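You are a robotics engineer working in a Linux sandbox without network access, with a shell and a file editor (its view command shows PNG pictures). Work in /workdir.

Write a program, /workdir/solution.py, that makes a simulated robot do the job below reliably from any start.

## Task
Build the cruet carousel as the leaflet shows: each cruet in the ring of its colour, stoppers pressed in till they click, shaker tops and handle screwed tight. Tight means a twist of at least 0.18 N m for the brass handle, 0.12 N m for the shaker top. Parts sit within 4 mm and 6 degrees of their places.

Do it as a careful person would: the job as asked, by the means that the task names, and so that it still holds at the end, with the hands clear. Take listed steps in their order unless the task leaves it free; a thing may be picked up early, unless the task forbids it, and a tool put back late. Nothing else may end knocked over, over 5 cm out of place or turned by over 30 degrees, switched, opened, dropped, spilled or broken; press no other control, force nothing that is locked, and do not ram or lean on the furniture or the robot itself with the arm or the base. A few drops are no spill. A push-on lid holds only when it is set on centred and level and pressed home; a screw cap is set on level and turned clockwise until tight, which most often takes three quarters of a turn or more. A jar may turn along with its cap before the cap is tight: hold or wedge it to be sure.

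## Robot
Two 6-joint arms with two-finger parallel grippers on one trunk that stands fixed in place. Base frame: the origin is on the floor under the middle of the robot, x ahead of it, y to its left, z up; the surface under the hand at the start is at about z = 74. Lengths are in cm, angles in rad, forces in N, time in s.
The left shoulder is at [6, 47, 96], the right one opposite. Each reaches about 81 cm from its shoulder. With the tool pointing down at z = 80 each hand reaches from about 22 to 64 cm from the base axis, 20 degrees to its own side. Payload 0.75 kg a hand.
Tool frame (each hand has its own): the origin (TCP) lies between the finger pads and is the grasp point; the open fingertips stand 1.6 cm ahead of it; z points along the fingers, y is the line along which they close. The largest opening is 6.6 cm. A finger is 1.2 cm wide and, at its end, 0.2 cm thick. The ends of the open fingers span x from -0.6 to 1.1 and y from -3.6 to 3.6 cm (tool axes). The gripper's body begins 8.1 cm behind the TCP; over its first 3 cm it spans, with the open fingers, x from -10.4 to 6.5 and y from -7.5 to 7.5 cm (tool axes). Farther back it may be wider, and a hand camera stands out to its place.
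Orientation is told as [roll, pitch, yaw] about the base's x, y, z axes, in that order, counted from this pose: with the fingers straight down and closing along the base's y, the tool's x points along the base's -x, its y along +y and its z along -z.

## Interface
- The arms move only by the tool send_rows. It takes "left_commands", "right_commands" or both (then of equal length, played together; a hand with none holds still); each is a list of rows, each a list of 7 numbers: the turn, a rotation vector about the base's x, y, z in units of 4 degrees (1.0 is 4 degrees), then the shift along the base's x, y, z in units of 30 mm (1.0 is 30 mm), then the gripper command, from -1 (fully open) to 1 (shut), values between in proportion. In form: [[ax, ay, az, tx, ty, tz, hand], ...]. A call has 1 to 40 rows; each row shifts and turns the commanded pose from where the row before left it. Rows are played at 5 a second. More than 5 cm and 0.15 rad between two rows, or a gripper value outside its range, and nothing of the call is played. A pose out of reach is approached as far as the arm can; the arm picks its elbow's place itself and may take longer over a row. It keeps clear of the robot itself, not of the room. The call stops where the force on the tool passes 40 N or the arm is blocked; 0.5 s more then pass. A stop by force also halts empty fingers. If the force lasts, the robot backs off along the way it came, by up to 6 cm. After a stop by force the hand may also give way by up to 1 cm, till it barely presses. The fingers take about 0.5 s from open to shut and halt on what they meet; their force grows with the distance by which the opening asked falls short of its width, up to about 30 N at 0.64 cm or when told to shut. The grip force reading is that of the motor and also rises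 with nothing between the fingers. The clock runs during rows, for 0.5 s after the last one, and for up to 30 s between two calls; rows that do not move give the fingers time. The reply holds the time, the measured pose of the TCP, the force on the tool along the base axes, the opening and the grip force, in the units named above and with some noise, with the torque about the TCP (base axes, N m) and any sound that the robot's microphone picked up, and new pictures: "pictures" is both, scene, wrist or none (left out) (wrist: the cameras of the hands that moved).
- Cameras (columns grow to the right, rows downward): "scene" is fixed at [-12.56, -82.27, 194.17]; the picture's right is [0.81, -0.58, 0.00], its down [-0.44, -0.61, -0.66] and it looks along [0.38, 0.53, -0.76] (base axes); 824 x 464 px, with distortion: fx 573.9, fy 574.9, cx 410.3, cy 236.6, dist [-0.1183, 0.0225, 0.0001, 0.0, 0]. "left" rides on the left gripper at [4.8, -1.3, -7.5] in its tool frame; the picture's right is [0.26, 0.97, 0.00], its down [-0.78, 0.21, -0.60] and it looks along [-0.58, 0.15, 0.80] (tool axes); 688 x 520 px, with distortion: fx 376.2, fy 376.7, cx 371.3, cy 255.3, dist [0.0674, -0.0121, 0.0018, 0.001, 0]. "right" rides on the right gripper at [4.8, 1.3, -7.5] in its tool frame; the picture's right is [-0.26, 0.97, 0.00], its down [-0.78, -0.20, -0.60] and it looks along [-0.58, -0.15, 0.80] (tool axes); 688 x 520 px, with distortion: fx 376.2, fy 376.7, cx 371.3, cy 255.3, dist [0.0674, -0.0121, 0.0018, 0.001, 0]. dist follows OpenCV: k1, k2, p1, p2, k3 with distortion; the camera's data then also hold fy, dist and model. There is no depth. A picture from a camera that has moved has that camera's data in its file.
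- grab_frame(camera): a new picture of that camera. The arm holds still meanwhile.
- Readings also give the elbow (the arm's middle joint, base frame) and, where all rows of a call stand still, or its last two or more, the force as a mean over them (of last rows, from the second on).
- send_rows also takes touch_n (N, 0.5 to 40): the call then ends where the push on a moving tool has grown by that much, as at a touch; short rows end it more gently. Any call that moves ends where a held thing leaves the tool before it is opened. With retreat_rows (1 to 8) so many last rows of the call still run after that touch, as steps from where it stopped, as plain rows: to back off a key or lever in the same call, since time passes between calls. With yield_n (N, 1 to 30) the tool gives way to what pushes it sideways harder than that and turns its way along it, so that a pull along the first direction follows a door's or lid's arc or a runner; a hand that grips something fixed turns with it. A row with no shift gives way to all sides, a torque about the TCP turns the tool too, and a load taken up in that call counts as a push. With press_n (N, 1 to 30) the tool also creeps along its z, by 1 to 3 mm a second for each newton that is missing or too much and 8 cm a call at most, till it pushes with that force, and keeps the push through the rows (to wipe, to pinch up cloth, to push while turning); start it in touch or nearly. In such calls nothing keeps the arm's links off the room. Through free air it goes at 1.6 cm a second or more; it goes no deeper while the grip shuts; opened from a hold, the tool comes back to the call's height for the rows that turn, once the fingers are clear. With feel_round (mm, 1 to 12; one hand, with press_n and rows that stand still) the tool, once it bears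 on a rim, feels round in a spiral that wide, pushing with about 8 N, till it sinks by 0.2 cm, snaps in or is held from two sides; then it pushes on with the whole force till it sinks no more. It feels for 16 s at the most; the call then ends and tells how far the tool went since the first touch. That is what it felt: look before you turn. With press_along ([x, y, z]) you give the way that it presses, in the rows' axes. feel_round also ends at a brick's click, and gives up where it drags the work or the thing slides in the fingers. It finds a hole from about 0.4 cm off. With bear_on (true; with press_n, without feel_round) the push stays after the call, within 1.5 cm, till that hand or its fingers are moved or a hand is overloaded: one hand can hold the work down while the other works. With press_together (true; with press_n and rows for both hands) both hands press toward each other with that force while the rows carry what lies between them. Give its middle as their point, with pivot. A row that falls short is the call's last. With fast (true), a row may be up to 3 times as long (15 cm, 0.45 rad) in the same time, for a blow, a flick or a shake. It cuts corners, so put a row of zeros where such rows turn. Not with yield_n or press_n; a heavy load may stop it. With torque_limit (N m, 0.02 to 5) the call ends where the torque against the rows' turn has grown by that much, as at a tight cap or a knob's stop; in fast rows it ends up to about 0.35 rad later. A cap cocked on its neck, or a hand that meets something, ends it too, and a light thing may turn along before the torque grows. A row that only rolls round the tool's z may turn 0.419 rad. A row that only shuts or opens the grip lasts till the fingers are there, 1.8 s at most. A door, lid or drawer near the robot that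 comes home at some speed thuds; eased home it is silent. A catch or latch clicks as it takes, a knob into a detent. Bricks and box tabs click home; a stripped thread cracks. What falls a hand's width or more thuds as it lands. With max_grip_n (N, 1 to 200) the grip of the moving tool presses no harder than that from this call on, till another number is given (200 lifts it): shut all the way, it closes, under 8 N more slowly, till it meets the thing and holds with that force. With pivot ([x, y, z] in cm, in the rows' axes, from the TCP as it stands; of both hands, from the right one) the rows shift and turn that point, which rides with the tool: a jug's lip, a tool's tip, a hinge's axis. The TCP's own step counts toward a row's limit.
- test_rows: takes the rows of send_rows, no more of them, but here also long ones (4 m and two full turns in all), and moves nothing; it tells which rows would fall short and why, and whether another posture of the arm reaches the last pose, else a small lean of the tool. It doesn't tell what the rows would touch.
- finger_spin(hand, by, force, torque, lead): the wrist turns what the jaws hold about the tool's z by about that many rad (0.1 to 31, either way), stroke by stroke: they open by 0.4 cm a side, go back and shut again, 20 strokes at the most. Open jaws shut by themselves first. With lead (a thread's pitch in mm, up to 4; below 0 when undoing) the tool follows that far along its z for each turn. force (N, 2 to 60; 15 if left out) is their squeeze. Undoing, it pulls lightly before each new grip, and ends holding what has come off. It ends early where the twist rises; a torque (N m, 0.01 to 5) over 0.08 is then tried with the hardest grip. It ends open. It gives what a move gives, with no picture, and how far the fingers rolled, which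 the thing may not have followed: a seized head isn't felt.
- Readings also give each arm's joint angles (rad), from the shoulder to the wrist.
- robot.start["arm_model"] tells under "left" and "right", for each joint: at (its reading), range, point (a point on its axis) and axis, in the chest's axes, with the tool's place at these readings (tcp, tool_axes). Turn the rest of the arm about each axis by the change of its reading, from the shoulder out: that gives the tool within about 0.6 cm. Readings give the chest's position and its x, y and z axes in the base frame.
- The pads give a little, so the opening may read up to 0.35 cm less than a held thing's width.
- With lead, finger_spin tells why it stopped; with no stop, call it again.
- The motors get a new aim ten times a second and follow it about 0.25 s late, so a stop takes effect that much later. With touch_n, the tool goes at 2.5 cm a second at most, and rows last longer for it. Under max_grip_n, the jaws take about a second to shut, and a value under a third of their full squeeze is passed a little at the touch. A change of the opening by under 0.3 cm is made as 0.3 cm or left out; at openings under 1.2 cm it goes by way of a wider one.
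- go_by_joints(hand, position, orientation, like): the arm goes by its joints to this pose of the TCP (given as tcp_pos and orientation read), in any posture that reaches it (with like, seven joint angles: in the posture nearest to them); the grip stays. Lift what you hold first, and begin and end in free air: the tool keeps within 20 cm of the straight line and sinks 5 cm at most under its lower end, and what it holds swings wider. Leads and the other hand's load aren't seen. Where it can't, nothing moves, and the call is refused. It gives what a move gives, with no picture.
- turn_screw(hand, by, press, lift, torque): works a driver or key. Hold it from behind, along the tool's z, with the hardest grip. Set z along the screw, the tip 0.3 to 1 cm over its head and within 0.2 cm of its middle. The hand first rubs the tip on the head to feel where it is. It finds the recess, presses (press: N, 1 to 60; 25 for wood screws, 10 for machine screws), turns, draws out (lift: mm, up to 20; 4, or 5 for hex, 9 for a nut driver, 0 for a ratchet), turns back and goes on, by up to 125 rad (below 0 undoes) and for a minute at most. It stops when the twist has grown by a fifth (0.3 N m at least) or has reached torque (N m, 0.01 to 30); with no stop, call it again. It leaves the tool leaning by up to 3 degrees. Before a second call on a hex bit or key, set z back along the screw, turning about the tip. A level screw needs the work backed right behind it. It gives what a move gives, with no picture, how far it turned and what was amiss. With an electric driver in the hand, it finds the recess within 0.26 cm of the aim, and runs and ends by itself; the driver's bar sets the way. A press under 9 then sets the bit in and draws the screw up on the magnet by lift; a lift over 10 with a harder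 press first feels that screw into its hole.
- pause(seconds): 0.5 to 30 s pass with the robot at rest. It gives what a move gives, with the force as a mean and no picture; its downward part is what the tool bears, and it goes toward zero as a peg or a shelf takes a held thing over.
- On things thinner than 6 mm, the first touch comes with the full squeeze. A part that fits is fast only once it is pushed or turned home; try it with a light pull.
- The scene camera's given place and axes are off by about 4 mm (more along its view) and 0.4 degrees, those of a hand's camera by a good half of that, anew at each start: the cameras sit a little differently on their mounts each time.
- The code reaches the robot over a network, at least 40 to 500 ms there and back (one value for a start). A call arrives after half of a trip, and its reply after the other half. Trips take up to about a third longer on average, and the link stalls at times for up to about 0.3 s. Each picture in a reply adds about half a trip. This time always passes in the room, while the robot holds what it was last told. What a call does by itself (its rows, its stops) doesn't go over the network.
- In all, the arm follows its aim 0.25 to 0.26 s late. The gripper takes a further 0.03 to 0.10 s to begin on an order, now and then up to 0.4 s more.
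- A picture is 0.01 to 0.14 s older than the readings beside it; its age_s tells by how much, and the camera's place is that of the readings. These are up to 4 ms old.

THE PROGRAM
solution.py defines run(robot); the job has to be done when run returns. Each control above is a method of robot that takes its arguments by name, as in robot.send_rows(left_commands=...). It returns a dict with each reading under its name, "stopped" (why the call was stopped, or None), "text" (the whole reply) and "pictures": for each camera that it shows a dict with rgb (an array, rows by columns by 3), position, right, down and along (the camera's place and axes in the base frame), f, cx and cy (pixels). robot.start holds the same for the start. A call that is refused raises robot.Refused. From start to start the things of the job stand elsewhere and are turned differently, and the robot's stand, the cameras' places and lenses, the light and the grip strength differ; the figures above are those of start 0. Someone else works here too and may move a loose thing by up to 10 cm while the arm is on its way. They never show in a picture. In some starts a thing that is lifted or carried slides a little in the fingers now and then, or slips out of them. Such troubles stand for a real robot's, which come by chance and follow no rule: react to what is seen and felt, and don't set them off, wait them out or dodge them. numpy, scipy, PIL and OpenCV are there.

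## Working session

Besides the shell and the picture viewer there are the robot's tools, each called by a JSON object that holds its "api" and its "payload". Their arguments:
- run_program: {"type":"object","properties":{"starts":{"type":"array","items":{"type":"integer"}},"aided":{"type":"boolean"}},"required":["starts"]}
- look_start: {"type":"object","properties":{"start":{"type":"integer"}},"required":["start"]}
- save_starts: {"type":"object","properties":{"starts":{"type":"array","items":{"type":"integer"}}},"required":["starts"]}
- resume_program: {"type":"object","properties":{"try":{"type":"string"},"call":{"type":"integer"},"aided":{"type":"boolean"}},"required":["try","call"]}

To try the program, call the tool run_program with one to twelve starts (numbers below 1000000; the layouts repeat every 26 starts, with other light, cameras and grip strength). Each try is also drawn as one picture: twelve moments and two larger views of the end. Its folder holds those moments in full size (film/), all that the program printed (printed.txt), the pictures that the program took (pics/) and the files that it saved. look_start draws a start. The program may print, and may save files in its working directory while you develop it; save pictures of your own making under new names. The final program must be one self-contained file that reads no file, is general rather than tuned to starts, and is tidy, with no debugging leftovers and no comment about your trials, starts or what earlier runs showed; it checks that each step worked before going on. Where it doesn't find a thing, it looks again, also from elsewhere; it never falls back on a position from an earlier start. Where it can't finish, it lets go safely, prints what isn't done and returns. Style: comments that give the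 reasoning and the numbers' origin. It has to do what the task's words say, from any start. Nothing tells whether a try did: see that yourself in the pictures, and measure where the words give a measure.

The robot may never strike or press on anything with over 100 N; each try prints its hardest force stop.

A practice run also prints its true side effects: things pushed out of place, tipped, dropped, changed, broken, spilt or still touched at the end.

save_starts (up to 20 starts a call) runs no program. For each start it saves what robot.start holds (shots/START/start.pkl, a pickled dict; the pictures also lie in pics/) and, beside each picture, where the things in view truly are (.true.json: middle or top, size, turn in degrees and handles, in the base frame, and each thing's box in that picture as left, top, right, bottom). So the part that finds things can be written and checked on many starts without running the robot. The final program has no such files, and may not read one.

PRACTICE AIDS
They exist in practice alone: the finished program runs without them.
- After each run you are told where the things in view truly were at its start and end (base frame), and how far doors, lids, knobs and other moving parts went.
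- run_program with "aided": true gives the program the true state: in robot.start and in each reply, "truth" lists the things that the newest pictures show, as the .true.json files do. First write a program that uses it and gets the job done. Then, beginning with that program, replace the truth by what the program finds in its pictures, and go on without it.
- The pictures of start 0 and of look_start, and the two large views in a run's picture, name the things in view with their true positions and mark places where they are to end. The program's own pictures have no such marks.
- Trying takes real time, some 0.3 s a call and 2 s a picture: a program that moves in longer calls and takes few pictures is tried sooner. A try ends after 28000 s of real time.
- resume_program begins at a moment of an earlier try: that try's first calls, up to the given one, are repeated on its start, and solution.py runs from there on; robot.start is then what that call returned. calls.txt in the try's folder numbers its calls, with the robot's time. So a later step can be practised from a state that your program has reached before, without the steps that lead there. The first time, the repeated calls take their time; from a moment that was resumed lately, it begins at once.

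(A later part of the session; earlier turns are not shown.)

```bash
cd /workdir && ls -la . src dev runs && wc -l src/*.py
```

```text
.:
total 76
drwxr-xr-x  9 agent agent  4096 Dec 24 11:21 .
drwxr-xr-x 22 root  root   4096 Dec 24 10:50 ..
drwxr-xr-x  2 agent agent  4096 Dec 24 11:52 dev
drwxr-xr-x  2 agent agent  4096 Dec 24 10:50 pics
drwxr-xr-x 11 agent agent  4096 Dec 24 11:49 runs
drwxr-xr-x 28 agent agent  4096 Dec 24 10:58 shots
-rw-r--r--  1 agent agent 35050 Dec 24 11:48 solution.py
drwxr-xr-x  2 agent agent  4096 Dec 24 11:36 src
drwxr-xr-x  3 agent agent  4096 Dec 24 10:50 start0
drwxr-xr-x  2 agent agent  4096 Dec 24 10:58 v

dev:
total 1160
drwxr-xr-x 2 agent agent   4096 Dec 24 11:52 .
drwxr-xr-x 9 agent agent   4096 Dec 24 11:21 ..
-rw-r--r-- 1 agent agent   4501 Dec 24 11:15 ba0.py
-rwxr-xr-x 1 agent agent    106 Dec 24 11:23 build.sh
-rw-r--r-- 1 agent agent 263036 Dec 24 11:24 cal0.pkl
-rw-r--r-- 1 agent agent 434990 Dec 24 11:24 cal3.pkl
-rw-r--r-- 1 agent agent 351684 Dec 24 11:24 cal9.pkl
-rw-r--r-- 1 agent agent   1198 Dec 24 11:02 cam0.py
-rw-r--r-- 1 agent agent   1005 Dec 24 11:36 devrun.py
-rw-r--r-- 1 agent agent   1297 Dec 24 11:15 err0.py
-rw-r--r-- 1 agent agent   3143 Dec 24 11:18 err1.py
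-rw-r--r-- 1 agent agent   1420 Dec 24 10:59 ex1.py
-rw-r--r-- 1 agent agent   1130 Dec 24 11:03 ex2.py
-rw-r--r-- 1 agent agent   1249 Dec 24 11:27 ex3.py
-rw-r--r-- 1 agent agent   1658 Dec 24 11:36 ex4.py
-rw-r--r-- 1 agent agent   1299 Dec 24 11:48 ex5.py
-rw-r--r-- 1 agent agent   1842 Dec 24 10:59 ex_lib.py
-rw-r--r-- 1 agent agent   1805 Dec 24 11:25 heat.py
-rw-r--r-- 1 agent agent    604 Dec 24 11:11 kin0.py
-rw-r--r-- 1 agent agent  32746 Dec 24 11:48 lib.py
-rw-r--r-- 1 agent agent    714 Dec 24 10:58 mont.py
-rw-r--r-- 1 agent agent   1326 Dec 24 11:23 t1.py
-rw-r--r-- 1 agent agent    475 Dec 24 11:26 t2.py
-rw-r--r-- 1 agent agent   1076 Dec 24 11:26 t3.py
-rw-r--r-- 1 agent agent   1254 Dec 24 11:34 t4.py
-rw-r--r-- 1 agent agent    749 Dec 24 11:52 t5.py
-rw-r--r-- 1 agent agent    838 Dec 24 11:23 tools.py

runs:
total 44
drwxr-xr-x 11 agent agent 4096 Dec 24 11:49 .
drwxr-xr-x  9 agent agent 4096 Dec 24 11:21 ..
drwxr-xr-x  3 agent agent 4096 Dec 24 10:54 002_start1
drwxr-xr-x  4 agent agent 4096 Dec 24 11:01 004_start0
drwxr-xr-x  4 agent agent 4096 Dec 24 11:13 005_start0
drwxr-xr-x  4 agent agent 4096 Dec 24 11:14 005_start3
drwxr-xr-x  4 agent agent 4096 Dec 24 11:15 005_start9
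drwxr-xr-x  4 agent agent 4096 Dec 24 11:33 006_start0
drwxr-xr-x  4 agent agent 4096 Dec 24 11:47 007_start0
drwxr-xr-x  4 agent agent 4096 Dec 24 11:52 008_start0
drwxr-xr-x  4 agent agent 4096 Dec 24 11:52 008_start9

src:
total 56
drwxr-xr-x 2 agent agent 4096 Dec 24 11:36 .
drwxr-xr-x 9 agent agent 4096 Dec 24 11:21 ..
-rw-r--r-- 1 agent agent 6413 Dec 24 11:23 a_kin.py
-rw-r--r-- 1 agent agent 5497 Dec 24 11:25 b_view.py
-rw-r--r-- 1 agent agent 4933 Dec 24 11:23 c_calib.py
-rw-r--r-- 1 agent agent 8303 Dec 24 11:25 d_shape.py
-rw-r--r-- 1 agent agent  416 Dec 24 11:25 e_parts.py
-rw-r--r-- 1 agent agent 7184 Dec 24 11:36 g_arm.py
  158 src/a_kin.py
  110 src/b_view.py
   95 src/c_calib.py
  157 src/d_shape.py
   15 src/e_parts.py
  162 src/g_arm.py
  697 total
```

```bash
cd /workdir && cat src/a_kin.py src/b_view.py
```

```text
import math

import cv2
import numpy as np
from scipy import sparse
from scipy.spatial import ConvexHull
from scipy.spatial.transform import Rotation

UP = np.array([0.0, 0.0, 1.0])
TOOL_DOWN = np.diag([-1.0, 1.0, -1.0])  # tool axes at roll = pitch = yaw = 0


def turn(vector):
    """Rotation matrix of a rotation vector."""
    return cv2.Rodrigues(np.asarray(vector, float))[0]


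def turn_of(matrix):
    """Rotation vector of a rotation matrix."""
    return Rotation.from_matrix(matrix).as_rotvec()


def skew(v):
    """Cross-product matrices of an array of vectors."""
    m = np.zeros(v.shape[:-1] + (3, 3))
    m[..., 0, 1], m[..., 0, 2], m[..., 1, 2] = -v[..., 2], v[..., 1], -v[..., 0]
    return m - np.swapaxes(m, -1, -2)


def unit(v):
    return v / np.maximum(np.linalg.norm(v, axis=-1, keepdims=True), 1e-9)


def wrap(angle):
    return (angle + math.pi) % (2 * math.pi) - math.pi


def heading(angle):
    return np.array([math.cos(angle), math.sin(angle), 0.0])


def attitude(yaw, lean=0.0):
    """Tool axes with the fingers leaning from the vertical towards the heading yaw.

    The line along which the fingers close stays level, so an upright part is gripped square.
    """
    return turn(UP * yaw) @ turn([0.0, -lean, 0.0]) @ TOOL_DOWN


class Pose:
    """A place p (cm) and axes R (columns)."""

    def __init__(self, p, R=None):
        self.p = np.array(p, float)
        self.R = np.eye(3) if R is None else np.array(R, float)

    def __matmul__(self, other):
        return Pose(self.p + self.R @ other.p, self.R @ other.R)

    def inverse(self):
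        return Pose(-self.R.T @ self.p, self.R.T)

    def apply(self, points):
        return np.asarray(points) @ self.R.T + self.p

    def local(self, points):
        return (np.asarray(points) - self.p) @ self.R

    def shifted(self, by):
        return Pose(self.p + by, self.R)

    def moved(self, twist):
        """Shifted by twist[:3] and turned about its own origin by twist[3:] (base axes)."""
        return Pose(self.p + twist[:3], turn(twist[3:]) @ self.R)

    def twist_to(self, other):
        return np.r_[other.p - self.p, turn_of(other.R @ self.R.T)]

    def tilt(self):
        return math.acos(min(1.0, self.R[2, 2]))


class Chain:
    """One arm's geometry, and the errors of its readings once they are calibrated.

    The errors are a constant offset in each joint, a give of each joint under its gravity
    torque, and a small shift and turn of the hand camera on its mount.
    """

    JOINTS = [0, 1, 3, 4, 5, 6]  # the third of the seven readings is a fixed dummy
    # Spread of the unknowns before calibration: offsets (rad), camera shift (cm), camera turn (rad).
    SPREAD = np.r_[[0.02] * 3, [0.06] * 3, [0.2] * 3, [0.004] * 3]
    GIVE = np.radians([0.0, 0.0, 0.0, 0.0, 0.0, 0.0])

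    def __init__(self, start, side):
        model = start["arm_model"][side]
        chest = Pose(start["chest position"])
        self.axes = unit(np.array(model["axis"], float)[self.JOINTS])
        self.points = chest.apply(np.array(model["point"], float)[self.JOINTS])
        self.tool = Pose(chest.apply(model["tcp"]), Rotation.from_matrix(np.array(model["tool_axes"]).T).as_matrix())
        self.limits = np.array(model["range"])[self.JOINTS]
        # Refer everything to the posture with all joints at zero: the arm straight up.
        self.tool, self.axes, self.points = self.frames(-np.array(model["at"])[self.JOINTS])
        self.shoulder = self.points[1]
        self.errors = np.zeros(12)

    def frames(self, q):
        """The tool's pose and each joint's axis and point at the joint angles q."""
        at = Pose(np.zeros(3))
        axes, points = [], []
        for axis, point, angle in zip(self.axes, self.points, q):
            axes.append(at.R @ axis)
            points.append(at.apply(point))
            R = turn(axis * angle)
            at = at @ Pose(point - R @ point, R)
        return at @ self.tool, np.array(axes), np.array(points)

    def jacobian(self, q, point=None):
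        tool, axes, points = self.frames(q)
        return np.r_[np.cross(axes, (tool.p if point is None else point) - points).T, axes.T]

    def solve(self, pose):
        """Joint angles (elbow up, wrist bent down) for a tool pose; None if out of reach."""
        upper, fore = self.points[2] - self.shoulder, self.points[4] - self.points[2]
        a, b = np.linalg.norm(upper), np.linalg.norm(fore)
        w = pose.p - pose.R[:, 2] * np.linalg.norm(self.tool.p - self.points[4]) - self.shoulder
        d = np.linalg.norm(w)
        if not 12.0 < d < a + b:
            return None
        crank = math.atan2(upper[0], upper[2])
        bend = math.acos((d * d - a * a - b * b) / (2 * a * b))
        swing = math.atan2(w[1], w[0])
        lift = math.atan2(math.hypot(w[0], w[1]), w[2]) - math.atan2(b * math.sin(bend), a + b * math.cos(bend))
        M = (turn(UP * swing) @ turn([0.0, lift + bend, 0.0])).T @ pose.R
        q = np.array([swing, lift - crank, bend + crank, math.atan2(M[1, 2], M[0, 2]),
                      math.acos(np.clip(M[2, 2], -1, 1)), math.atan2(M[2, 1], -M[2, 0])])
        q *= np.round(self.axes.sum(axis=1))  # the left arm counts some joints the other way
        for _ in range(2):  # the model's axes are not exactly square: polish
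            q = q + np.linalg.lstsq(self.jacobian(q), self.frames(q)[0].twist_to(pose), rcond=1e-4)[0]
        return q

    def torques(self, q, load):
        """Gravity torque (N m) on each joint, with load (kg) at the fingers."""
        tool, axes, points = self.frames(q)
        links = (points[1:5] + points[2:6]) / 2
        centres = np.r_[links, [tool.apply([-1.0, 0.0, -11.0]), tool.p]]
        weights = 9.81 * np.array([0.8, 0.32, 0.41, 0.11, 0.6, load])  # usual for an arm of this size
        carried = np.array([1, 2, 3, 4, 5, 5])[None, :] >= np.arange(6)[:, None]
        lever = np.cross(UP, centres[None] - points[:, None]) / 100
        return (np.einsum("jkc,jc->jk", lever, axes) * weights * carried).sum(axis=1)

    def joint_error(self, q, load=0.0):
        """True joint angles less read ones."""
        return self.errors[:6] + self.GIVE * self.torques(q, load)

    def correction(self, q, load=0.0):
        """The rigid motion that takes the hand from where it is read to where it is."""
        return self.frames(q + self.joint_error(q, load))[0] @ self.frames(q)[0].inverse()


def _hull(*slices):
    """Face planes of the convex body through rectangles (x0, x1, y0, y1, z)."""
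    corners = [(x, y, z) for x0, x1, y0, y1, z in slices for x in (x0, x1) for y in (y0, y1)]
    return np.unique(ConvexHull(corners).equations.round(5), axis=0)


# The hand in tool axes (cm). A finger's y counts outward from its pad: a blade that widens from
# the tip, then its thick root. Finger sizes are read off the hand camera's pictures, the body's
# are those of the robot's description.
FINGER = [_hull((-0.25, 0.95, 0.0, 0.2, 1.6), (-1.7, 2.7, 0.2, 2.0, -4.8)),
          _hull((-1.7, 2.7, 0.3, 2.2, -4.8), (-2.3, 3.2, 0.4, 2.2, -5.5), (-2.3, 3.2, 0.4, 2.2, -6.4),
                (-1.8, 1.8, 0.4, 2.2, -8.1))]
PALM = _hull((-2.8, 2.8, -7.5, 7.5, -8.1), (-3.5, 3.5, -7.5, 7.5, -11.5), (-3.5, 3.5, -3.5, 3.5, -21.0))
STALK = _hull((2.5, 6.5, -2.8, 2.8, -6.6), (2.5, 6.5, -2.8, 2.8, -10.5))
HOUSING = _hull((-10.4, -2.8, -2.8, 2.8, -10.0), (-10.4, -2.8, -2.8, 2.8, -16.0))


def finger_hulls(opening):
    hulls = []
    for sign in (1.0, -1.0):
        for planes in FINGER:
            hulls.append(np.c_[planes[:, :3] * [1.0, sign, 1.0], planes[:, 3] - planes[:, 1] * opening / 2])
    return hulls


def hull_blocks(planes, points, eye, margin):
    """Whether the sight lines from points to eye pass through the hull, grown by margin."""
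    a = points @ planes[:, :3].T + planes[:, 3] - margin
    b = eye @ planes[:, :3].T + planes[:, 3] - margin
    with np.errstate(divide="ignore", invalid="ignore"):
        t = a / (a - b)
    enter = np.where(a > 0, np.where(b > 0, 2.0, t), 0.0).max(axis=1)
    leave = np.where((a <= 0) & (b > 0), t, 1.0).min(axis=1)
    return enter < leave


class View:
    """A picture with its camera; the camera's pose follows the arm's calibration."""

    def __init__(self, picture, chain=None, q=None, tool=None, opening=0.0, load=0.0):
        self.rgb = np.ascontiguousarray(picture["rgb"][:, :, :3])
        axes = np.array([picture["right"], picture["down"], picture["along"]], float).T
        self.read = Pose(picture["position"], Rotation.from_matrix(axes).as_matrix())
        self.focal = np.array([picture["f"], picture.get("fy", picture["f"])], float)
        self.centre = np.array([picture["cx"], picture["cy"]], float)
        self.dist = np.array(picture.get("dist", np.zeros(5)), float)
        self.chain, self.q, self.read_tool, self.opening, self.load = chain, q, tool, opening, load
        self.size = np.array(self.rgb.shape[1::-1])
        self._smooth = None
        self.update()

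    def update(self):
        fix = self.chain.correction(self.q, self.load)
        self.tool = fix @ self.read_tool
        self.pose = fix @ self.read @ Pose(self.chain.errors[6:9], turn(self.chain.errors[9:12]))

    def by_errors(self):
        """How the camera's pose (shift, turn) changes with each of the arm's twelve errors."""
        joints = self.chain.jacobian(self.q + self.chain.errors[:6], self.pose.p)
        return np.c_[joints, np.kron(np.eye(2), self.pose.R)]

    def project(self, points):
        """Pixels of base-frame points; those behind or far beside the camera land off the picture."""
        c = self.pose.local(points)
        depth = np.maximum(c[..., 2], 1e-3)
        x, y = np.clip(c[..., 0] / depth, -1.6, 1.6), np.clip(c[..., 1] / depth, -1.6, 1.6)
        k1, k2, p1, p2 = self.dist[:4]
        r2 = x * x + y * y
        gain = 1 + r2 * (k1 + k2 * r2)
        u = x * gain + 2 * p1 * x * y + p2 * (r2 + 2 * x * x)
        v = y * gain + p1 * (r2 + 2 * y * y) + 2 * p2 * x * y
        return np.stack([u, v], -1) * self.focal + self.centre

    def by_point(self, points):
        """Change of the pixels with the points (n x 2 x 3); the slight distortion is left out."""
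        c = self.pose.local(points)
        J = np.zeros((len(c), 2, 3))
        J[:, 0, 0] = J[:, 1, 1] = 1 / c[:, 2]
        J[:, :, 2] = -c[:, :2] / c[:, 2:] ** 2
        return (J * self.focal[:, None]) @ self.pose.R.T

    def rays(self, pixels):
        K = np.array([[self.focal[0], 0, self.centre[0]], [0, self.focal[1], self.centre[1]], [0, 0, 1]])
        flat = cv2.undistortPoints(np.asarray(pixels, float).reshape(-1, 1, 2), K, self.dist).reshape(-1, 2)
        return unit(np.c_[flat, np.ones(len(flat))]) @ self.pose.R.T

    def on_level(self, pixels, z):
        d = self.rays(pixels)
        return self.pose.p + d * ((z - self.pose.p[2]) / np.minimum(d[:, 2], -1e-3))[:, None]

    def in_sight(self, points, margin=0.1):
        """Whether points lie in the picture and not behind the fingers."""
        pixels = self.project(points)
        seen = ((pixels > 3) & (pixels < self.size - 4)).all(axis=1)
        local, eye = self.tool.local(points), self.tool.local(self.pose.p)
        for planes in finger_hulls(self.opening):
            seen &= ~hull_blocks(planes, local, eye, margin)
        return seen

    def sample(self, pixels):
        """Colours at pixels, slightly smoothed against the grain."""
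        if self._smooth is None:
            self._smooth = cv2.GaussianBlur(self.rgb.astype(np.float32), (0, 0), 0.8)
        flat = pixels.reshape(-1, 2).astype(np.float32)
        rows = -(-len(flat) // 1000)  # remap takes maps of limited width only
        grid = np.resize(flat, (rows, 1000, 2))
        colours = cv2.remap(self._smooth, grid, None, cv2.INTER_LINEAR, borderMode=cv2.BORDER_REPLICATE)
        return colours.reshape(-1, 3)[:len(flat)].reshape(pixels.shape[:-1] + (3,))
```

```bash
cd /workdir && cat src/c_calib.py src/d_shape.py src/e_parts.py
```

```text
def find_features(view):
    """SIFT features of a view that are clear of the fingers: (pixels, descriptors, spread in px)."""
    grey = cv2.cvtColor(view.rgb, cv2.COLOR_RGB2GRAY)
    grey = cv2.convertScaleAbs(grey, alpha=220.0 / max(np.percentile(grey, 99), 40.0))
    keys, marks = cv2.SIFT_create(1800, contrastThreshold=0.012).detectAndCompute(grey, None)
    if len(keys) < 20:
        return np.zeros((0, 2)), np.zeros((0, 128), np.float32), np.zeros(0)
    pixels = np.array([k.pt for k in keys]) - 0.25  # SIFT's doubled picture shifts them by a quarter pixel
    free = view.in_sight(view.pose.p + 30.0 * view.rays(pixels), 0.25)
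    marks = np.sqrt(marks / np.maximum(marks.sum(axis=1, keepdims=True), 1.0))
    spread = 0.5 * np.clip(np.array([k.size for k in keys]) / 4, 1, 4)
    return pixels[free], marks[free], spread[free]


def feature_tracks(views):
    """Features matched over three or more views: (view index, point index, pixel, spread, points)."""
    features = [find_features(view) for view in views]
    rays = [view.rays(f[0]) if len(f[0]) else None for view, f in zip(views, features)]
    parent = {}

    def root(key):
        while parent.setdefault(key, key) != key:
            key = parent[key]
        return key

    for i, j in ((i, j) for i in range(len(views)) for j in range(i)):
        if rays[i] is None or rays[j] is None:
            continue
        likeness = features[i][1] @ features[j][1].T
        rows = np.arange(len(likeness))
        best = likeness.argmax(axis=1)
        mutual = likeness.argmax(axis=0)[best] == rows
        first = likeness[rows, best]
        likeness[rows, best] = 0
        a = rows[mutual & (1 - first < 0.6 * (1 - likeness.max(axis=1)))]  # Lowe's ratio, squared
        if len(a) < 15:
            continue
        flat = [(r @ v.pose.R) for r, v in ((rays[i][a], views[i]), (rays[j][best[a]], views[j]))]
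        flat = [f[:, :2] / f[:, 2:] for f in flat]
        agree = cv2.findEssentialMat(flat[0], flat[1], np.eye(3), cv2.RANSAC, 0.999, 1.0 / views[i].focal[0])[1]
        if agree is not None and agree.sum() >= 12:
            for k in a[agree.ravel() > 0]:
                parent[root((i, k))] = root((j, best[k]))
    groups = {}
    for key in list(parent):
        groups.setdefault(root(key), []).append(key)
    seen, points = [], []
    for group in groups.values():
        if len(group) < 3 or len({i for i, _ in group}) < len(group):
            continue
        d = np.array([rays[i][k] for i, k in group])
        eyes = np.array([views[i].pose.p for i, _ in group])
        across = np.eye(3) - d[:, :, None] * d[:, None, :]
        if np.linalg.eigvalsh(across.sum(axis=0))[0] < 0.01:
            continue
        point = np.linalg.solve(across.sum(axis=0), np.einsum("nij,nj->i", across, eyes))
        # The readings are off by up to some 6 degrees; a ray that misses by more is a wrong match.
        if 66.0 < point[2] < 110.0 and (np.sum(unit(point - eyes) * d, axis=1) > math.cos(0.13)).all():
            seen += [(i, len(points), *features[i][0][k], features[i][2][k]) for i, k in group]
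            points.append(point)
    seen = np.array(seen).reshape(-1, 5)
    return seen[:, 0].astype(int), seen[:, 1].astype(int), seen[:, 2:4], seen[:, 4], np.array(points)


def feature_equations(views, chains, tracks, scale):
    """Normal equations (H, g) of the arms' errors from the tracks, with the points eliminated.

    Also returns a function that moves the points once the errors' step is known, and the share
    of the observations that fit. Misses beyond scale (in spreads) count less and less.
    """
    which, point, pixel, spread, points = tracks
    n, width = len(which), 12 * len(chains)
    miss, by_point, by_error = np.zeros((n, 2)), np.zeros((n, 2, 3)), np.zeros((n, 2, width))
    for i, view in enumerate(views):
        own = np.flatnonzero(which == i)
        X = points[point[own]]
        miss[own] = view.project(X) - pixel[own]
        by_point[own] = J = view.by_point(X)
        k = 12 * chains.index(view.chain)
        by_error[own, :, k:k + 12] = np.concatenate([-J, J @ skew(X - view.pose.p)], axis=2) @ view.by_errors()
    size = np.linalg.norm(miss, axis=1) / spread
    weight = 1 / (spread ** 2 * (1 + (size / scale) ** 2))
    gather = sparse.csr_matrix((weight, (point, np.arange(n))), shape=(len(points), n))
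    both = np.concatenate([by_point, by_error, miss[:, :, None]], axis=2)
    sums = (gather @ np.einsum("nia,nib->nab", by_point, both).reshape(n, -1)).reshape(len(points), 3, -1)
    solved = np.linalg.solve(sums[:, :, :3] + 1e-4 * np.eye(3), sums[:, :, 3:])
    rest = both[:, :, 3:].reshape(2 * n, -1)
    system = rest.T @ (rest * np.repeat(weight, 2)[:, None]) - np.einsum("pia,pib->ab", sums[:, :, 3:], solved)

    def follow(step):
        points[:] -= solved @ np.r_[step, 1.0]

    return system[:-1, :-1], system[:-1, -1], follow, float(np.mean(size < 3))


class Shape:
    """A solid of revolution: its section as (radius, height) corners, going out, up and back in.

    rims are the corners that show as crisp circles; limbs tells whether its sides show too.
    """

    def __init__(self, section, rims=None, limbs=True, solid=True):
        self.section = np.array(section, float)
        self.rims = self.section[self.section[:, 0] > 0] if rims is None else np.array(rims, float).reshape(-1, 2)
        self.radius, self.height = self.section.max(axis=0)
        a, b = self.section, np.roll(self.section, -1, axis=0)
        real = (a[:, 0] > 0) | (b[:, 0] > 0)
        self.a, self.b = a[real], b[real]
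        self.normals = unit((self.b - self.a)[:, ::-1] * [1.0, -1.0])
        self.limbs, self.solid = limbs, solid

    def edges(self, eye, spacing):
        """Points and tangents of the rims and limbs, as seen from eye (all in its own axes)."""
        points, tangents = [np.zeros((0, 3))], [np.zeros((0, 3))]
        for r, z in self.rims:
            phi = np.linspace(0, 2 * math.pi, int(np.clip(2 * math.pi * r / spacing, 12, 160)), endpoint=False)
            c, s = np.cos(phi), np.sin(phi)
            points.append(np.c_[r * c, r * s, np.full(len(phi), z)])
            tangents.append(np.c_[-s, c, np.zeros(len(phi))])
        off, bearing = max(math.hypot(eye[0], eye[1]), 1e-6), math.atan2(eye[1], eye[0])
        for a, b, n in zip(self.a, self.b, self.normals) if self.limbs else ():
            cosine = (a[0] - n[1] / n[0] * (eye[2] - a[1])) / off if n[0] > 0.05 else 2.0
            if abs(cosine) < 1:
                count = max(1, int(np.linalg.norm(b - a) / spacing))
                rz = a + (b - a) * ((np.arange(count) + 0.5) / count)[:, None]
                for phi in (bearing + math.acos(cosine), bearing - math.acos(cosine)):
                    lift = np.array([heading(phi), UP])
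                    points.append(rz @ lift)
                    tangents.append(np.tile(unit(b - a) @ lift, (count, 1)))
        return np.concatenate(points), np.concatenate(tangents)

    def blocks(self, points, eye):
        """Whether the sight lines from points to eye cut one of its faces (each is a cone)."""
        d = eye - points
        far = np.linalg.norm(d, axis=1, keepdims=True)
        d = d / far
        aa = (d[:, :2] ** 2).sum(axis=1, keepdims=True)
        bb = (d[:, :2] * points[:, :2]).sum(axis=1, keepdims=True)
        cc = (points[:, :2] ** 2).sum(axis=1, keepdims=True)
        nr, nz = self.normals.T
        k0, k1 = (self.normals * self.a).sum(axis=1) - nz * points[:, 2:], -nz * d[:, 2:]
        A, B, C = nr ** 2 * aa - k1 ** 2, nr ** 2 * bb - k0 * k1, nr ** 2 * cc - k0 ** 2
        square = B * B - A * C
        hit = np.zeros(len(points), bool)
        side = self.b - self.a
        for sign in (1.0, -1.0):
            t = (-B + sign * np.sqrt(np.maximum(square, 0))) / np.where(np.abs(A) < 1e-12, 1e-12, A)
            r = np.sqrt(np.maximum(aa * t * t + 2 * bb * t + cc, 0)) - self.a[:, 0]
            z = points[:, 2:] + t * d[:, 2:] - self.a[:, 1]
            along = (r * side[:, 0] + z * side[:, 1]) / (side ** 2).sum(axis=1)
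            hit |= ((square > -1e-9) & (t > 0.06) & (t < far) & (along >= 0) & (along <= 1)
                    & (np.abs(r * nr + z * nz) < 1e-3)).any(axis=1)
        return hit


class Thing:
    """A part: its pose (origin in the middle of its underside) and its pieces, each a shape with an offset."""

    def __init__(self, kind, pose):
        self.kind, self.pose = kind, pose
        self.pieces = KINDS[kind]
        self.radius = self.pieces[0][0].radius
        self.height = self.pieces[0][0].height

    def blocks(self, points, eye):
        points, eye = self.pose.local(points), self.pose.local(eye)
        d = unit(eye - points)
        middle = UP * self.height / 2 - points
        near = np.linalg.norm(np.cross(d, middle), axis=1) < math.hypot(self.radius, self.height / 2) + 0.1
        hit = np.zeros(len(points), bool)
        if near.any():
            for shape, offset in self.pieces:
                if shape.solid:
                    hit[near] |= shape.blocks(points[near] - offset, eye - offset)
        return hit

    def outline(self, view, others=(), pixels=5.0):
        """Its visible edges in a view, about that many pixels apart: points and picture normals."""
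        eye = self.pose.local(view.pose.p)
        spacing = pixels * max(np.linalg.norm(eye), 6.0) / view.focal[0]
        parts = [shape.edges(eye - offset, spacing) for shape, offset in self.pieces]
        points = self.pose.apply(np.concatenate([p + offset for (p, _), (_, offset) in zip(parts, self.pieces)]))
        tangents = np.concatenate([t for _, t in parts]) @ self.pose.R.T
        keep = view.in_sight(points)
        points, tangents = points[keep], tangents[keep]
        for thing in [self] + [t for t in others if t is not self]:
            if len(points):
                keep = ~thing.blocks(points, view.pose.p)
                points, tangents = points[keep], tangents[keep]
        along = unit(view.project(points + 0.01 * tangents) - view.project(points))
        return points, along[:, ::-1] * [1.0, -1.0]


def edge_strength(view, pixels, normals, reach):
    """Colour contrast across each edge, at offsets of half a pixel out to reach on both sides."""
    steps = np.arange(-2 * reach - 2, 2 * reach + 3) * 0.5
    line = pixels[:, None] + steps[None, :, None] * normals[:, None]
    aside = normals[:, None, ::-1] * [1.5, -1.5]
    colours = view.sample(np.stack([line - aside, line, line + aside])).mean(axis=0)
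    # Dividing by the brightness's root keeps edges in the shade comparable with those in the light.
    change = colours[:, 4:] - colours[:, :-4]
    return np.linalg.norm(change, axis=2) / np.sqrt(colours[:, 2:-2].mean(axis=2) + 15.0), steps[2:-2]


def nearest_edges(view, pixels, normals, reach):
    """For each predicted edge the offset (px) of the best edge near it, and how clear that is (0..1)."""
    strength, steps = edge_strength(view, pixels, normals, int(math.ceil(reach)) + 1)
    mid = strength[:, 1:-1]
    peak = (mid >= strength[:, :-2]) & (mid > strength[:, 2:])
    clear = mid ** 2 / (mid ** 2 + 0.9 ** 2)  # the grain alone gives about 0.3
    merit = np.where(peak, clear * np.sqrt(np.sqrt(mid)) * np.exp(-(steps[1:-1] / reach) ** 2), 0.0)
    k, rows = merit.argmax(axis=1), np.arange(len(pixels))
    left, top, right = (strength[rows, k + i] for i in range(3))
    offset = steps[k + 1] + 0.25 * (left - right) / np.minimum(left - 2 * top + right, -1e-6)
    found = merit[rows, k] > 0
    return np.where(found, offset, 0.0), np.where(found, clear[rows, k], 0.0)


def edge_equations(thing, view, others, reach):
    """Edge misses of a thing in a view: (change with its twist, misses in px, weights, points)."""
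    points, normals = thing.outline(view, others)
    if len(points) < 4:
        return np.zeros((0, 6)), np.zeros(0), np.zeros(0), np.zeros((0, 3))
    offset, clear = nearest_edges(view, view.project(points), normals, reach)
    across = np.einsum("ni,nij->nj", normals, view.by_point(points))
    weight = clear / (1 + (offset / (0.35 * reach + 0.3)) ** 2) ** 2
    return np.c_[across, np.cross(points - thing.pose.p, across)], offset, weight, points


def fit(thing, views, others=(), spread=(1.0, 1.0, 0, 0, 0, 0), reaches=(8, 5, 3, 2, 2)):
    """Moves a thing until its edges lie on those of the pictures; returns the share that do.

    spread tells how far it may be off: six sizes (cm, rad) along the base axes, or twists as rows.
    """
    basis = np.diag(spread) if np.ndim(spread) == 1 else np.array(spread)
    basis = basis[np.abs(basis).sum(axis=1) > 0]
    total = np.zeros(len(basis))
    share = 0.0
    for reach in reaches:
        H, g, good, count = np.eye(len(basis)), -total, 0.0, 0
        for view in views:
            J, offset, weight, _ = edge_equations(thing, view, others, reach)
            J = J @ basis.T
            H, g = H + J.T @ (J * weight[:, None]), g + J.T @ (weight * offset)
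            good, count = good + weight.sum(), count + len(weight)
        step = np.linalg.solve(H, g)
        total = total + step
        thing.pose = thing.pose.moved(step @ basis)
        share = good / (count + 5.0)
    return share


def _around(shape, radius, count, z=0.0):
    return [(shape, radius * heading(2 * math.pi * k / count) + UP * z) for k in range(count)]


def _one(*args, **kwargs):
    return [(Shape(*args, **kwargs), np.zeros(3))]


KINDS = {
    "foot": _one([(0, 0), (8.5, 0), (8.5, 1.6), (0, 1.6)]),
    "cage": _one([(0, 0), (6.1, 0), (6.1, 0.8), (0, 0.8)]),
    "platter": _one([(0, 0), (9.8, 0), (9.8, 0.8), (0, 0.8)]),
}
```

```bash
cd /workdir && cat src/g_arm.py dev/devrun.py dev/tools.py dev/heat.py dev/build.sh dev/t1.py
```

```text
FULL_OPENING = 6.6
WRIST_REACH = 59.2  # shoulder to wrist; the arm is straight at 60.6, and steers badly just before


class Arm:
    """Moves one hand to true poses, in spite of reading errors and joint friction."""

    # A joint follows its command only once that leads by this much (its friction over its stiffness).
    PLAY = np.radians([0.2, 0.65, 0.25, 0.2, 0.25, 0.3])

    def __init__(self, link, side):
        self.link, self.side = link, side
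        self.chain = Chain(link.reply, side)
        self.slack = np.zeros(6)  # how far each joint's command is thought to lead it
        self.grip = -1.0
        self.load = 0.0

    def reading(self, name):
        return self.link.reply[self.side + "_" + name]

    @property
    def opening(self):
        return float(self.reading("grip_width"))

    def read_pose(self):
        return Pose(self.reading("tcp_pos"), Rotation.from_euler("xyz", self.reading("orientation")).as_matrix() @ TOOL_DOWN)

    def joints(self):
        """Read joint angles, sharpened by the tool's pose, which is told more finely."""
        q = np.array(self.reading("joint angles"))[Chain.JOINTS]
        miss = self.chain.frames(q)[0].twist_to(self.read_pose())
        J = self.chain.jacobian(q) * np.array([1, 1, 1, 20, 20, 20])[:, None]
        return q + np.linalg.solve(J.T @ J + 0.5 * np.eye(6), J.T @ (miss * [1, 1, 1, 20, 20, 20]))

    def pose(self):
        return self.chain.correction(self.joints(), self.load) @ self.read_pose()

    def bearing(self, point):
        """The heading from the shoulder to a point."""
        return math.atan2(point[1] - self.chain.shoulder[1], point[0] - self.chain.shoulder[0])

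    def reach_left(self, pose):
        """How much nearer than its limit the wrist is for this pose (cm)."""
        wrist = pose.p - pose.R[:, 2] * np.linalg.norm(self.chain.tool.p - self.chain.points[4])
        return WRIST_REACH - np.linalg.norm(wrist - self.chain.shoulder)

    def joints_for(self, pose):
        """The joint readings at which the hand truly has this pose; None if it can't."""
        q = self.chain.solve(pose) if self.reach_left(pose) > -0.9 else None
        if q is None:
            return None
        q = q - self.chain.joint_error(q, self.load)
        inside = (q > self.chain.limits[:, 0] + 0.04) & (q < self.chain.limits[:, 1] - 0.04)
        return q if inside.all() and q[4] > 0.12 else None

    def way(self, start, goal, pace):
        """Poses a row apart from start to goal, with gentle ends and at most pace cm a row.

        The way bends round the shoulder, so it is in reach if both its ends are.
        """
        centre = self.chain.shoulder * [1, 1, 0]
        swing = wrap(self.bearing(goal.p) - self.bearing(start.p))
        back = turn(-UP * swing)
        twist = start.twist_to(Pose(back @ (goal.p - centre) + centre, back @ goal.R))
        rows = max(np.linalg.norm(goal.p - start.p) / pace, (np.linalg.norm(twist[3:]) + abs(swing)) / 0.12)
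        ramp = min(2, int(rows / 2))
        steps = np.r_[np.arange(1, ramp + 1) / (ramp + 1), np.ones(max(1, math.ceil(rows - ramp)))]
        steps = np.r_[steps, steps[:ramp][::-1]]
        poses = []
        for share in np.cumsum(steps) / steps.sum():
            R = turn(UP * swing * share)
            poses.append(Pose(centre - R @ centre, R) @ start.moved(twist * share))
        return poses

    def rows_for(self, poses):
        """Rows that take the hand through poses, each joint's command leading it by its play.

        Returns them with the joint angles and the slack planned for their end.
        """
        q, slack = self.joints(), self.slack
        command = self.chain.frames(q + slack)[0]
        rows = []
        for pose in poses:
            aim = self.joints_for(pose)
            if aim is None:
                raise Trouble("the %s hand can't reach %s" % (self.side, np.round(pose.p, 1)))
            # A joint that has hardly anything to do is left in its friction.
            urge = np.clip(np.abs(aim - q) / np.radians(0.12) - 0.25, 0, 1)
            slack = slack + urge * (np.sign(aim - q) * self.PLAY - slack)
            q, target = aim, self.chain.frames(aim + slack)[0]
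            twist = command.twist_to(target)
            pieces = math.ceil(max(np.linalg.norm(twist[:3]) / 4.9, np.linalg.norm(twist[3:]) / 0.147, 1e-9))
            rows += [row(twist / pieces, self.grip)] * pieces
            command = target
        return rows, q, slack

    def follow(self, poses, rest=0, **options):
        before = self.joints()
        rows, aim, slack = self.rows_for(poses)
        self.link.send({self: rows + [row(np.zeros(6), self.grip)] * rest}, **options)
        now = self.joints()
        self.slack = np.where(np.abs(now - before) > 2 * self.PLAY, slack,
                              np.clip(aim + slack - now, -self.PLAY, self.PLAY))

    def move(self, *goals, pace=4.0, **options):
        poses = [self.pose()]
        for goal in goals:
            poses += self.way(poses[-1], goal, pace)
        self.follow(poses[1:], **options)

    def settle(self, goal, within=0.05, height=0.12, point=np.zeros(3), tries=6):
        """Nudges the hand until a point that rides with it (tool axes) is this near its goal, across and in height."""
        for attempt in range(tries + 1):
            now = self.pose()
            miss = goal.apply(point) - now.apply(point)
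            if (math.hypot(miss[0], miss[1]) < within and abs(miss[2]) < height
                    and np.linalg.norm(now.twist_to(goal)[3:]) < 0.02):
                return True
            if attempt < tries:
                self.move(goal, pace=1.5)
        return False

    def set_opening(self, width, **options):
        self.grip = float(np.clip(1 - 2 * width / FULL_OPENING, -1, 1))
        self.link.send({self: [row(np.zeros(6), self.grip)]}, **options)

    def look(self):
        picture = self.link.call("grab_frame", camera=self.side)["pictures"][self.side]
        return View(picture, self.chain, self.joints(), self.read_pose(), self.opening, self.load)


def row(twist, grip):
    """A row of send_rows: turns count in 4 degrees, shifts in 3 cm."""
    return [float(x) for x in np.r_[np.degrees(twist[3:]) / 4, twist[:3] / 3, grip]]


class Trouble(Exception):
    """A step did not go as planned."""


class Link:
    """The line to the robot; keeps the newest readings."""

    def __init__(self, robot):
        self.robot = robot
        self.reply = dict(robot.start)

    def call(self, name, **arguments):
        answer = getattr(self.robot, name)(**arguments)
        self.reply.update(answer)
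        return answer

    def send(self, rows_by_arm, **options):
        """Plays rows, 40 at a call, for one hand or both; ends early where a call is stopped."""
        length = max(len(rows) for rows in rows_by_arm.values())
        for first in range(0, length, 40):
            commands = {arm.side + "_commands": (rows + [row(np.zeros(6), arm.grip)] * (length - len(rows)))[first:first + 40]
                        for arm, rows in rows_by_arm.items()}
            if self.call("send_rows", **commands, **options)["stopped"]:
                break

import pickle, os, time
np.set_printoptions(precision=2,suppress=True,linewidth=200)
VIEWS=[]
def keep(v,tag,side):
    VIEWS.append(dict(tag=tag,side=side,rgb=v.rgb,read=(v.read.p,v.read.R),focal=v.focal,centre=v.centre,dist=v.dist,q=v.q,tool=(v.read_tool.p,v.read_tool.R),opening=v.opening,load=v.load,errors=v.chain.errors.copy()))
    return v
def dump(): pickle.dump(VIEWS,open('views.pkl','wb'))
def say(arm,tag=''):
    r=arm.link.reply
    print(f"{tag} t={r['t']:.0f} {arm.side[0]} p={arm.pose().p} F={arm.reading('wrist_force')} T={arm.reading('ft_torque')} w={arm.opening} gf={arm.reading('finger_force')} stop={r['stopped']}",[l for l in r['text'].split('\n') if not l.startswith(('left_','right_','chest','t:')) and 'joints allow' not in l and l!=r['stopped']] or '')
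def cam_at(arm,target,dist,yaw,lean):
    R=attitude(yaw,lean); return Pose(np.array(target)-R@(np.array([4.8,1.3 if arm.side=='right' else -1.3,-7.5])+dist*unit(np.array([-4.8,-1.3 if arm.side=='right' else 1.3,10.]))),R)
import sys,pickle,time; sys.path.insert(0,'/workdir/dev')
from lib import *
from mont import mont
np.set_printoptions(precision=2,suppress=True,linewidth=200)
def rd_pose(r,h): return Pose(r[h+'_tcp_pos'],Rotation.from_euler('xyz',r[h+'_orientation']).as_matrix()@TOOL_DOWN)
def start_of(s): return pickle.load(open(f'/workdir/shots/{s}/start.pkl','rb'))
def old_views(run,chains,tags=None):
    V=[]
    for tag,r in pickle.load(open(f'/workdir/runs/{run}/log.pkl','rb')):
        if tags and tag not in tags: continue
        for h,p in r['pictures'].items():
            v=View(p,chains[h],np.array(r[h+'_joint angles'])[Chain.JOINTS],rd_pose(r,h),r[h+'_grip_width']); v.h=h; v.tag=tag; v.truth=r.get('truth'); V.append(v)
    return V
def bright(rgb,g=0.7): return np.ascontiguousarray((255*(rgb[:,:,::-1]/255.)**g).astype(np.uint8))
from tools import *
def setup(s,extra=()):
    st=start_of(s); C={h:Chain(st,h) for h in('left','right')}
    E,tr=pickle.load(open(f'cal{s}.pkl','rb'))
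    for h in C: C[h].errors=E[h].copy()
    V=old_views(f'005_start{s}',C,('v',))
    for e in extra: V+=old_views(e,C)
    return C,V,tr,{t['name']:np.array(t['centre']) for t in V[0].truth}
def heat(V,c,rs,zs,maxd=32,n=36):
    R,Z=np.meshgrid(rs,zs); tot=np.zeros(R.shape);cnt=0
    phi=np.linspace(0,2*np.pi,n,endpoint=False); e=np.c_[np.cos(phi),np.sin(phi),0*phi]; t=np.c_[-np.sin(phi),np.cos(phi),0*phi]
    for v in V:
        if np.linalg.norm(v.pose.p-c)>maxd: continue
        ok=v.in_sight(c+e*rs[len(rs)//2]+UP*zs[len(zs)//2])
        if ok.mean()<0.6: continue
        P=c+R[...,None,None]*e[ok]+Z[...,None,None]*UP
        uv=v.project(P); a=unit(v.project(P+0.01*t[ok])-uv); nn=a[...,::-1]*[1,-1]
        A=v.sample(uv+nn*.7);B=v.sample(uv-nn*.7)
        g=np.linalg.norm(A-B,axis=-1)/np.sqrt((A+B).mean(-1)/2+15)
        tot+=(g/(g+1.5)).mean(-1);cnt+=1; v._smooth=None
    return tot/max(cnt,1),cnt
def peaks(h,rs,zs,k=10):
    from scipy.ndimage import maximum_filter,uniform_filter
    d=h-uniform_filter(h,15); m=(h==maximum_filter(h,7)); I=np.argwhere(m); I=I[np.argsort(-d[m])][:k]
    return ' '.join(f'({rs[j]:.2f},{zs[i]:.2f}|{d[i,j]*100:.0f})' for i,j in I)
if __name__=='__main__':
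  for s in(0,3,9):
    C,V,tr,T=setup(s,['004_start0'] if s==0 else [])
    for k,n,z in(('foot','carousel foot',74),('cage','ball cage',74.5),('platter','bamboo platter',74.5)):
        t=Thing(k,Pose([*T[n][:2],z])); W=[v for v in V if np.linalg.norm(v.pose.p-t.pose.p)<32]
        sh=fit(t,W,spread=(1,1,1,.05,.05,0),reaches=(10,8,5,3,2,2)); print(s,k,t.pose.p-[*T[n][:2],z],t.pose.R[:2,2]*57,sh,len(W))
        for v in V: v._smooth=None
#!/bin/bash
cd /workdir; cat src/[a-y]_*.py > dev/lib.py; cat dev/lib.py ${1:-src/z_run.py} > solution.py
from tools import *
st=start_of(9); C={h:Chain(st,h) for h in('left','right')}
V=old_views('005_start9',C)
for v in V[::20]: print(C[v.h].solve(v.read_tool)-v.q)
C['left'].errors[6:9]=V[50].pose.R.T@V[50].tool.R@[-0.05,0.08,-0.2]
ims=[]
for v in [v for v in V if v.tag=='fing'][6:]:
    v.update()
    g=np.mgrid[0:688,0:520].T.reshape(-1,2); s=v.in_sight(v.pose.p+30*v.rays(g),0.0).reshape(520,688)
    im=bright(v.rgb,0.5); im[cv2.morphologyEx(s.astype(np.uint8),cv2.MORPH_GRADIENT,np.ones((2,2)))>0]=(0,255,255); ims.append(im)
cv2.imwrite('/workdir/v/a.png',mont(ims,3,0.7))
for s in(0,3,9):
    st=start_of(s); C={h:Chain(st,h) for h in('left','right')}; ch=list(C.values())
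    V=old_views(f'005_start{s}',C,('v',))[::2]
    t=time.time(); tr=feature_tracks(V); print(time.time()-t,len(tr[0]),len(tr[4]))
    for it in range(12):
        H,g,fol,ok=feature_equations(V,ch,tr,max(1.5,40*0.6**it))
        w=np.tile(Chain.SPREAD,2)**-2.; x=np.r_[ch[0].errors,ch[1].errors]
        d=-np.linalg.solve(H+np.diag(w),g+w*x); fol(d)
        for k,c in enumerate(ch): c.errors+=d[12*k:12*k+12]
        for v in V: v.update()
    print(time.time()-t,ok,abs(d).max())
    for c in ch: print(np.degrees(c.errors[:6]),c.errors[6:9],np.degrees(c.errors[9:]))
    pickle.dump(({h:C[h].errors for h in C},tr),open(f'cal{s}.pkl','wb'))
```

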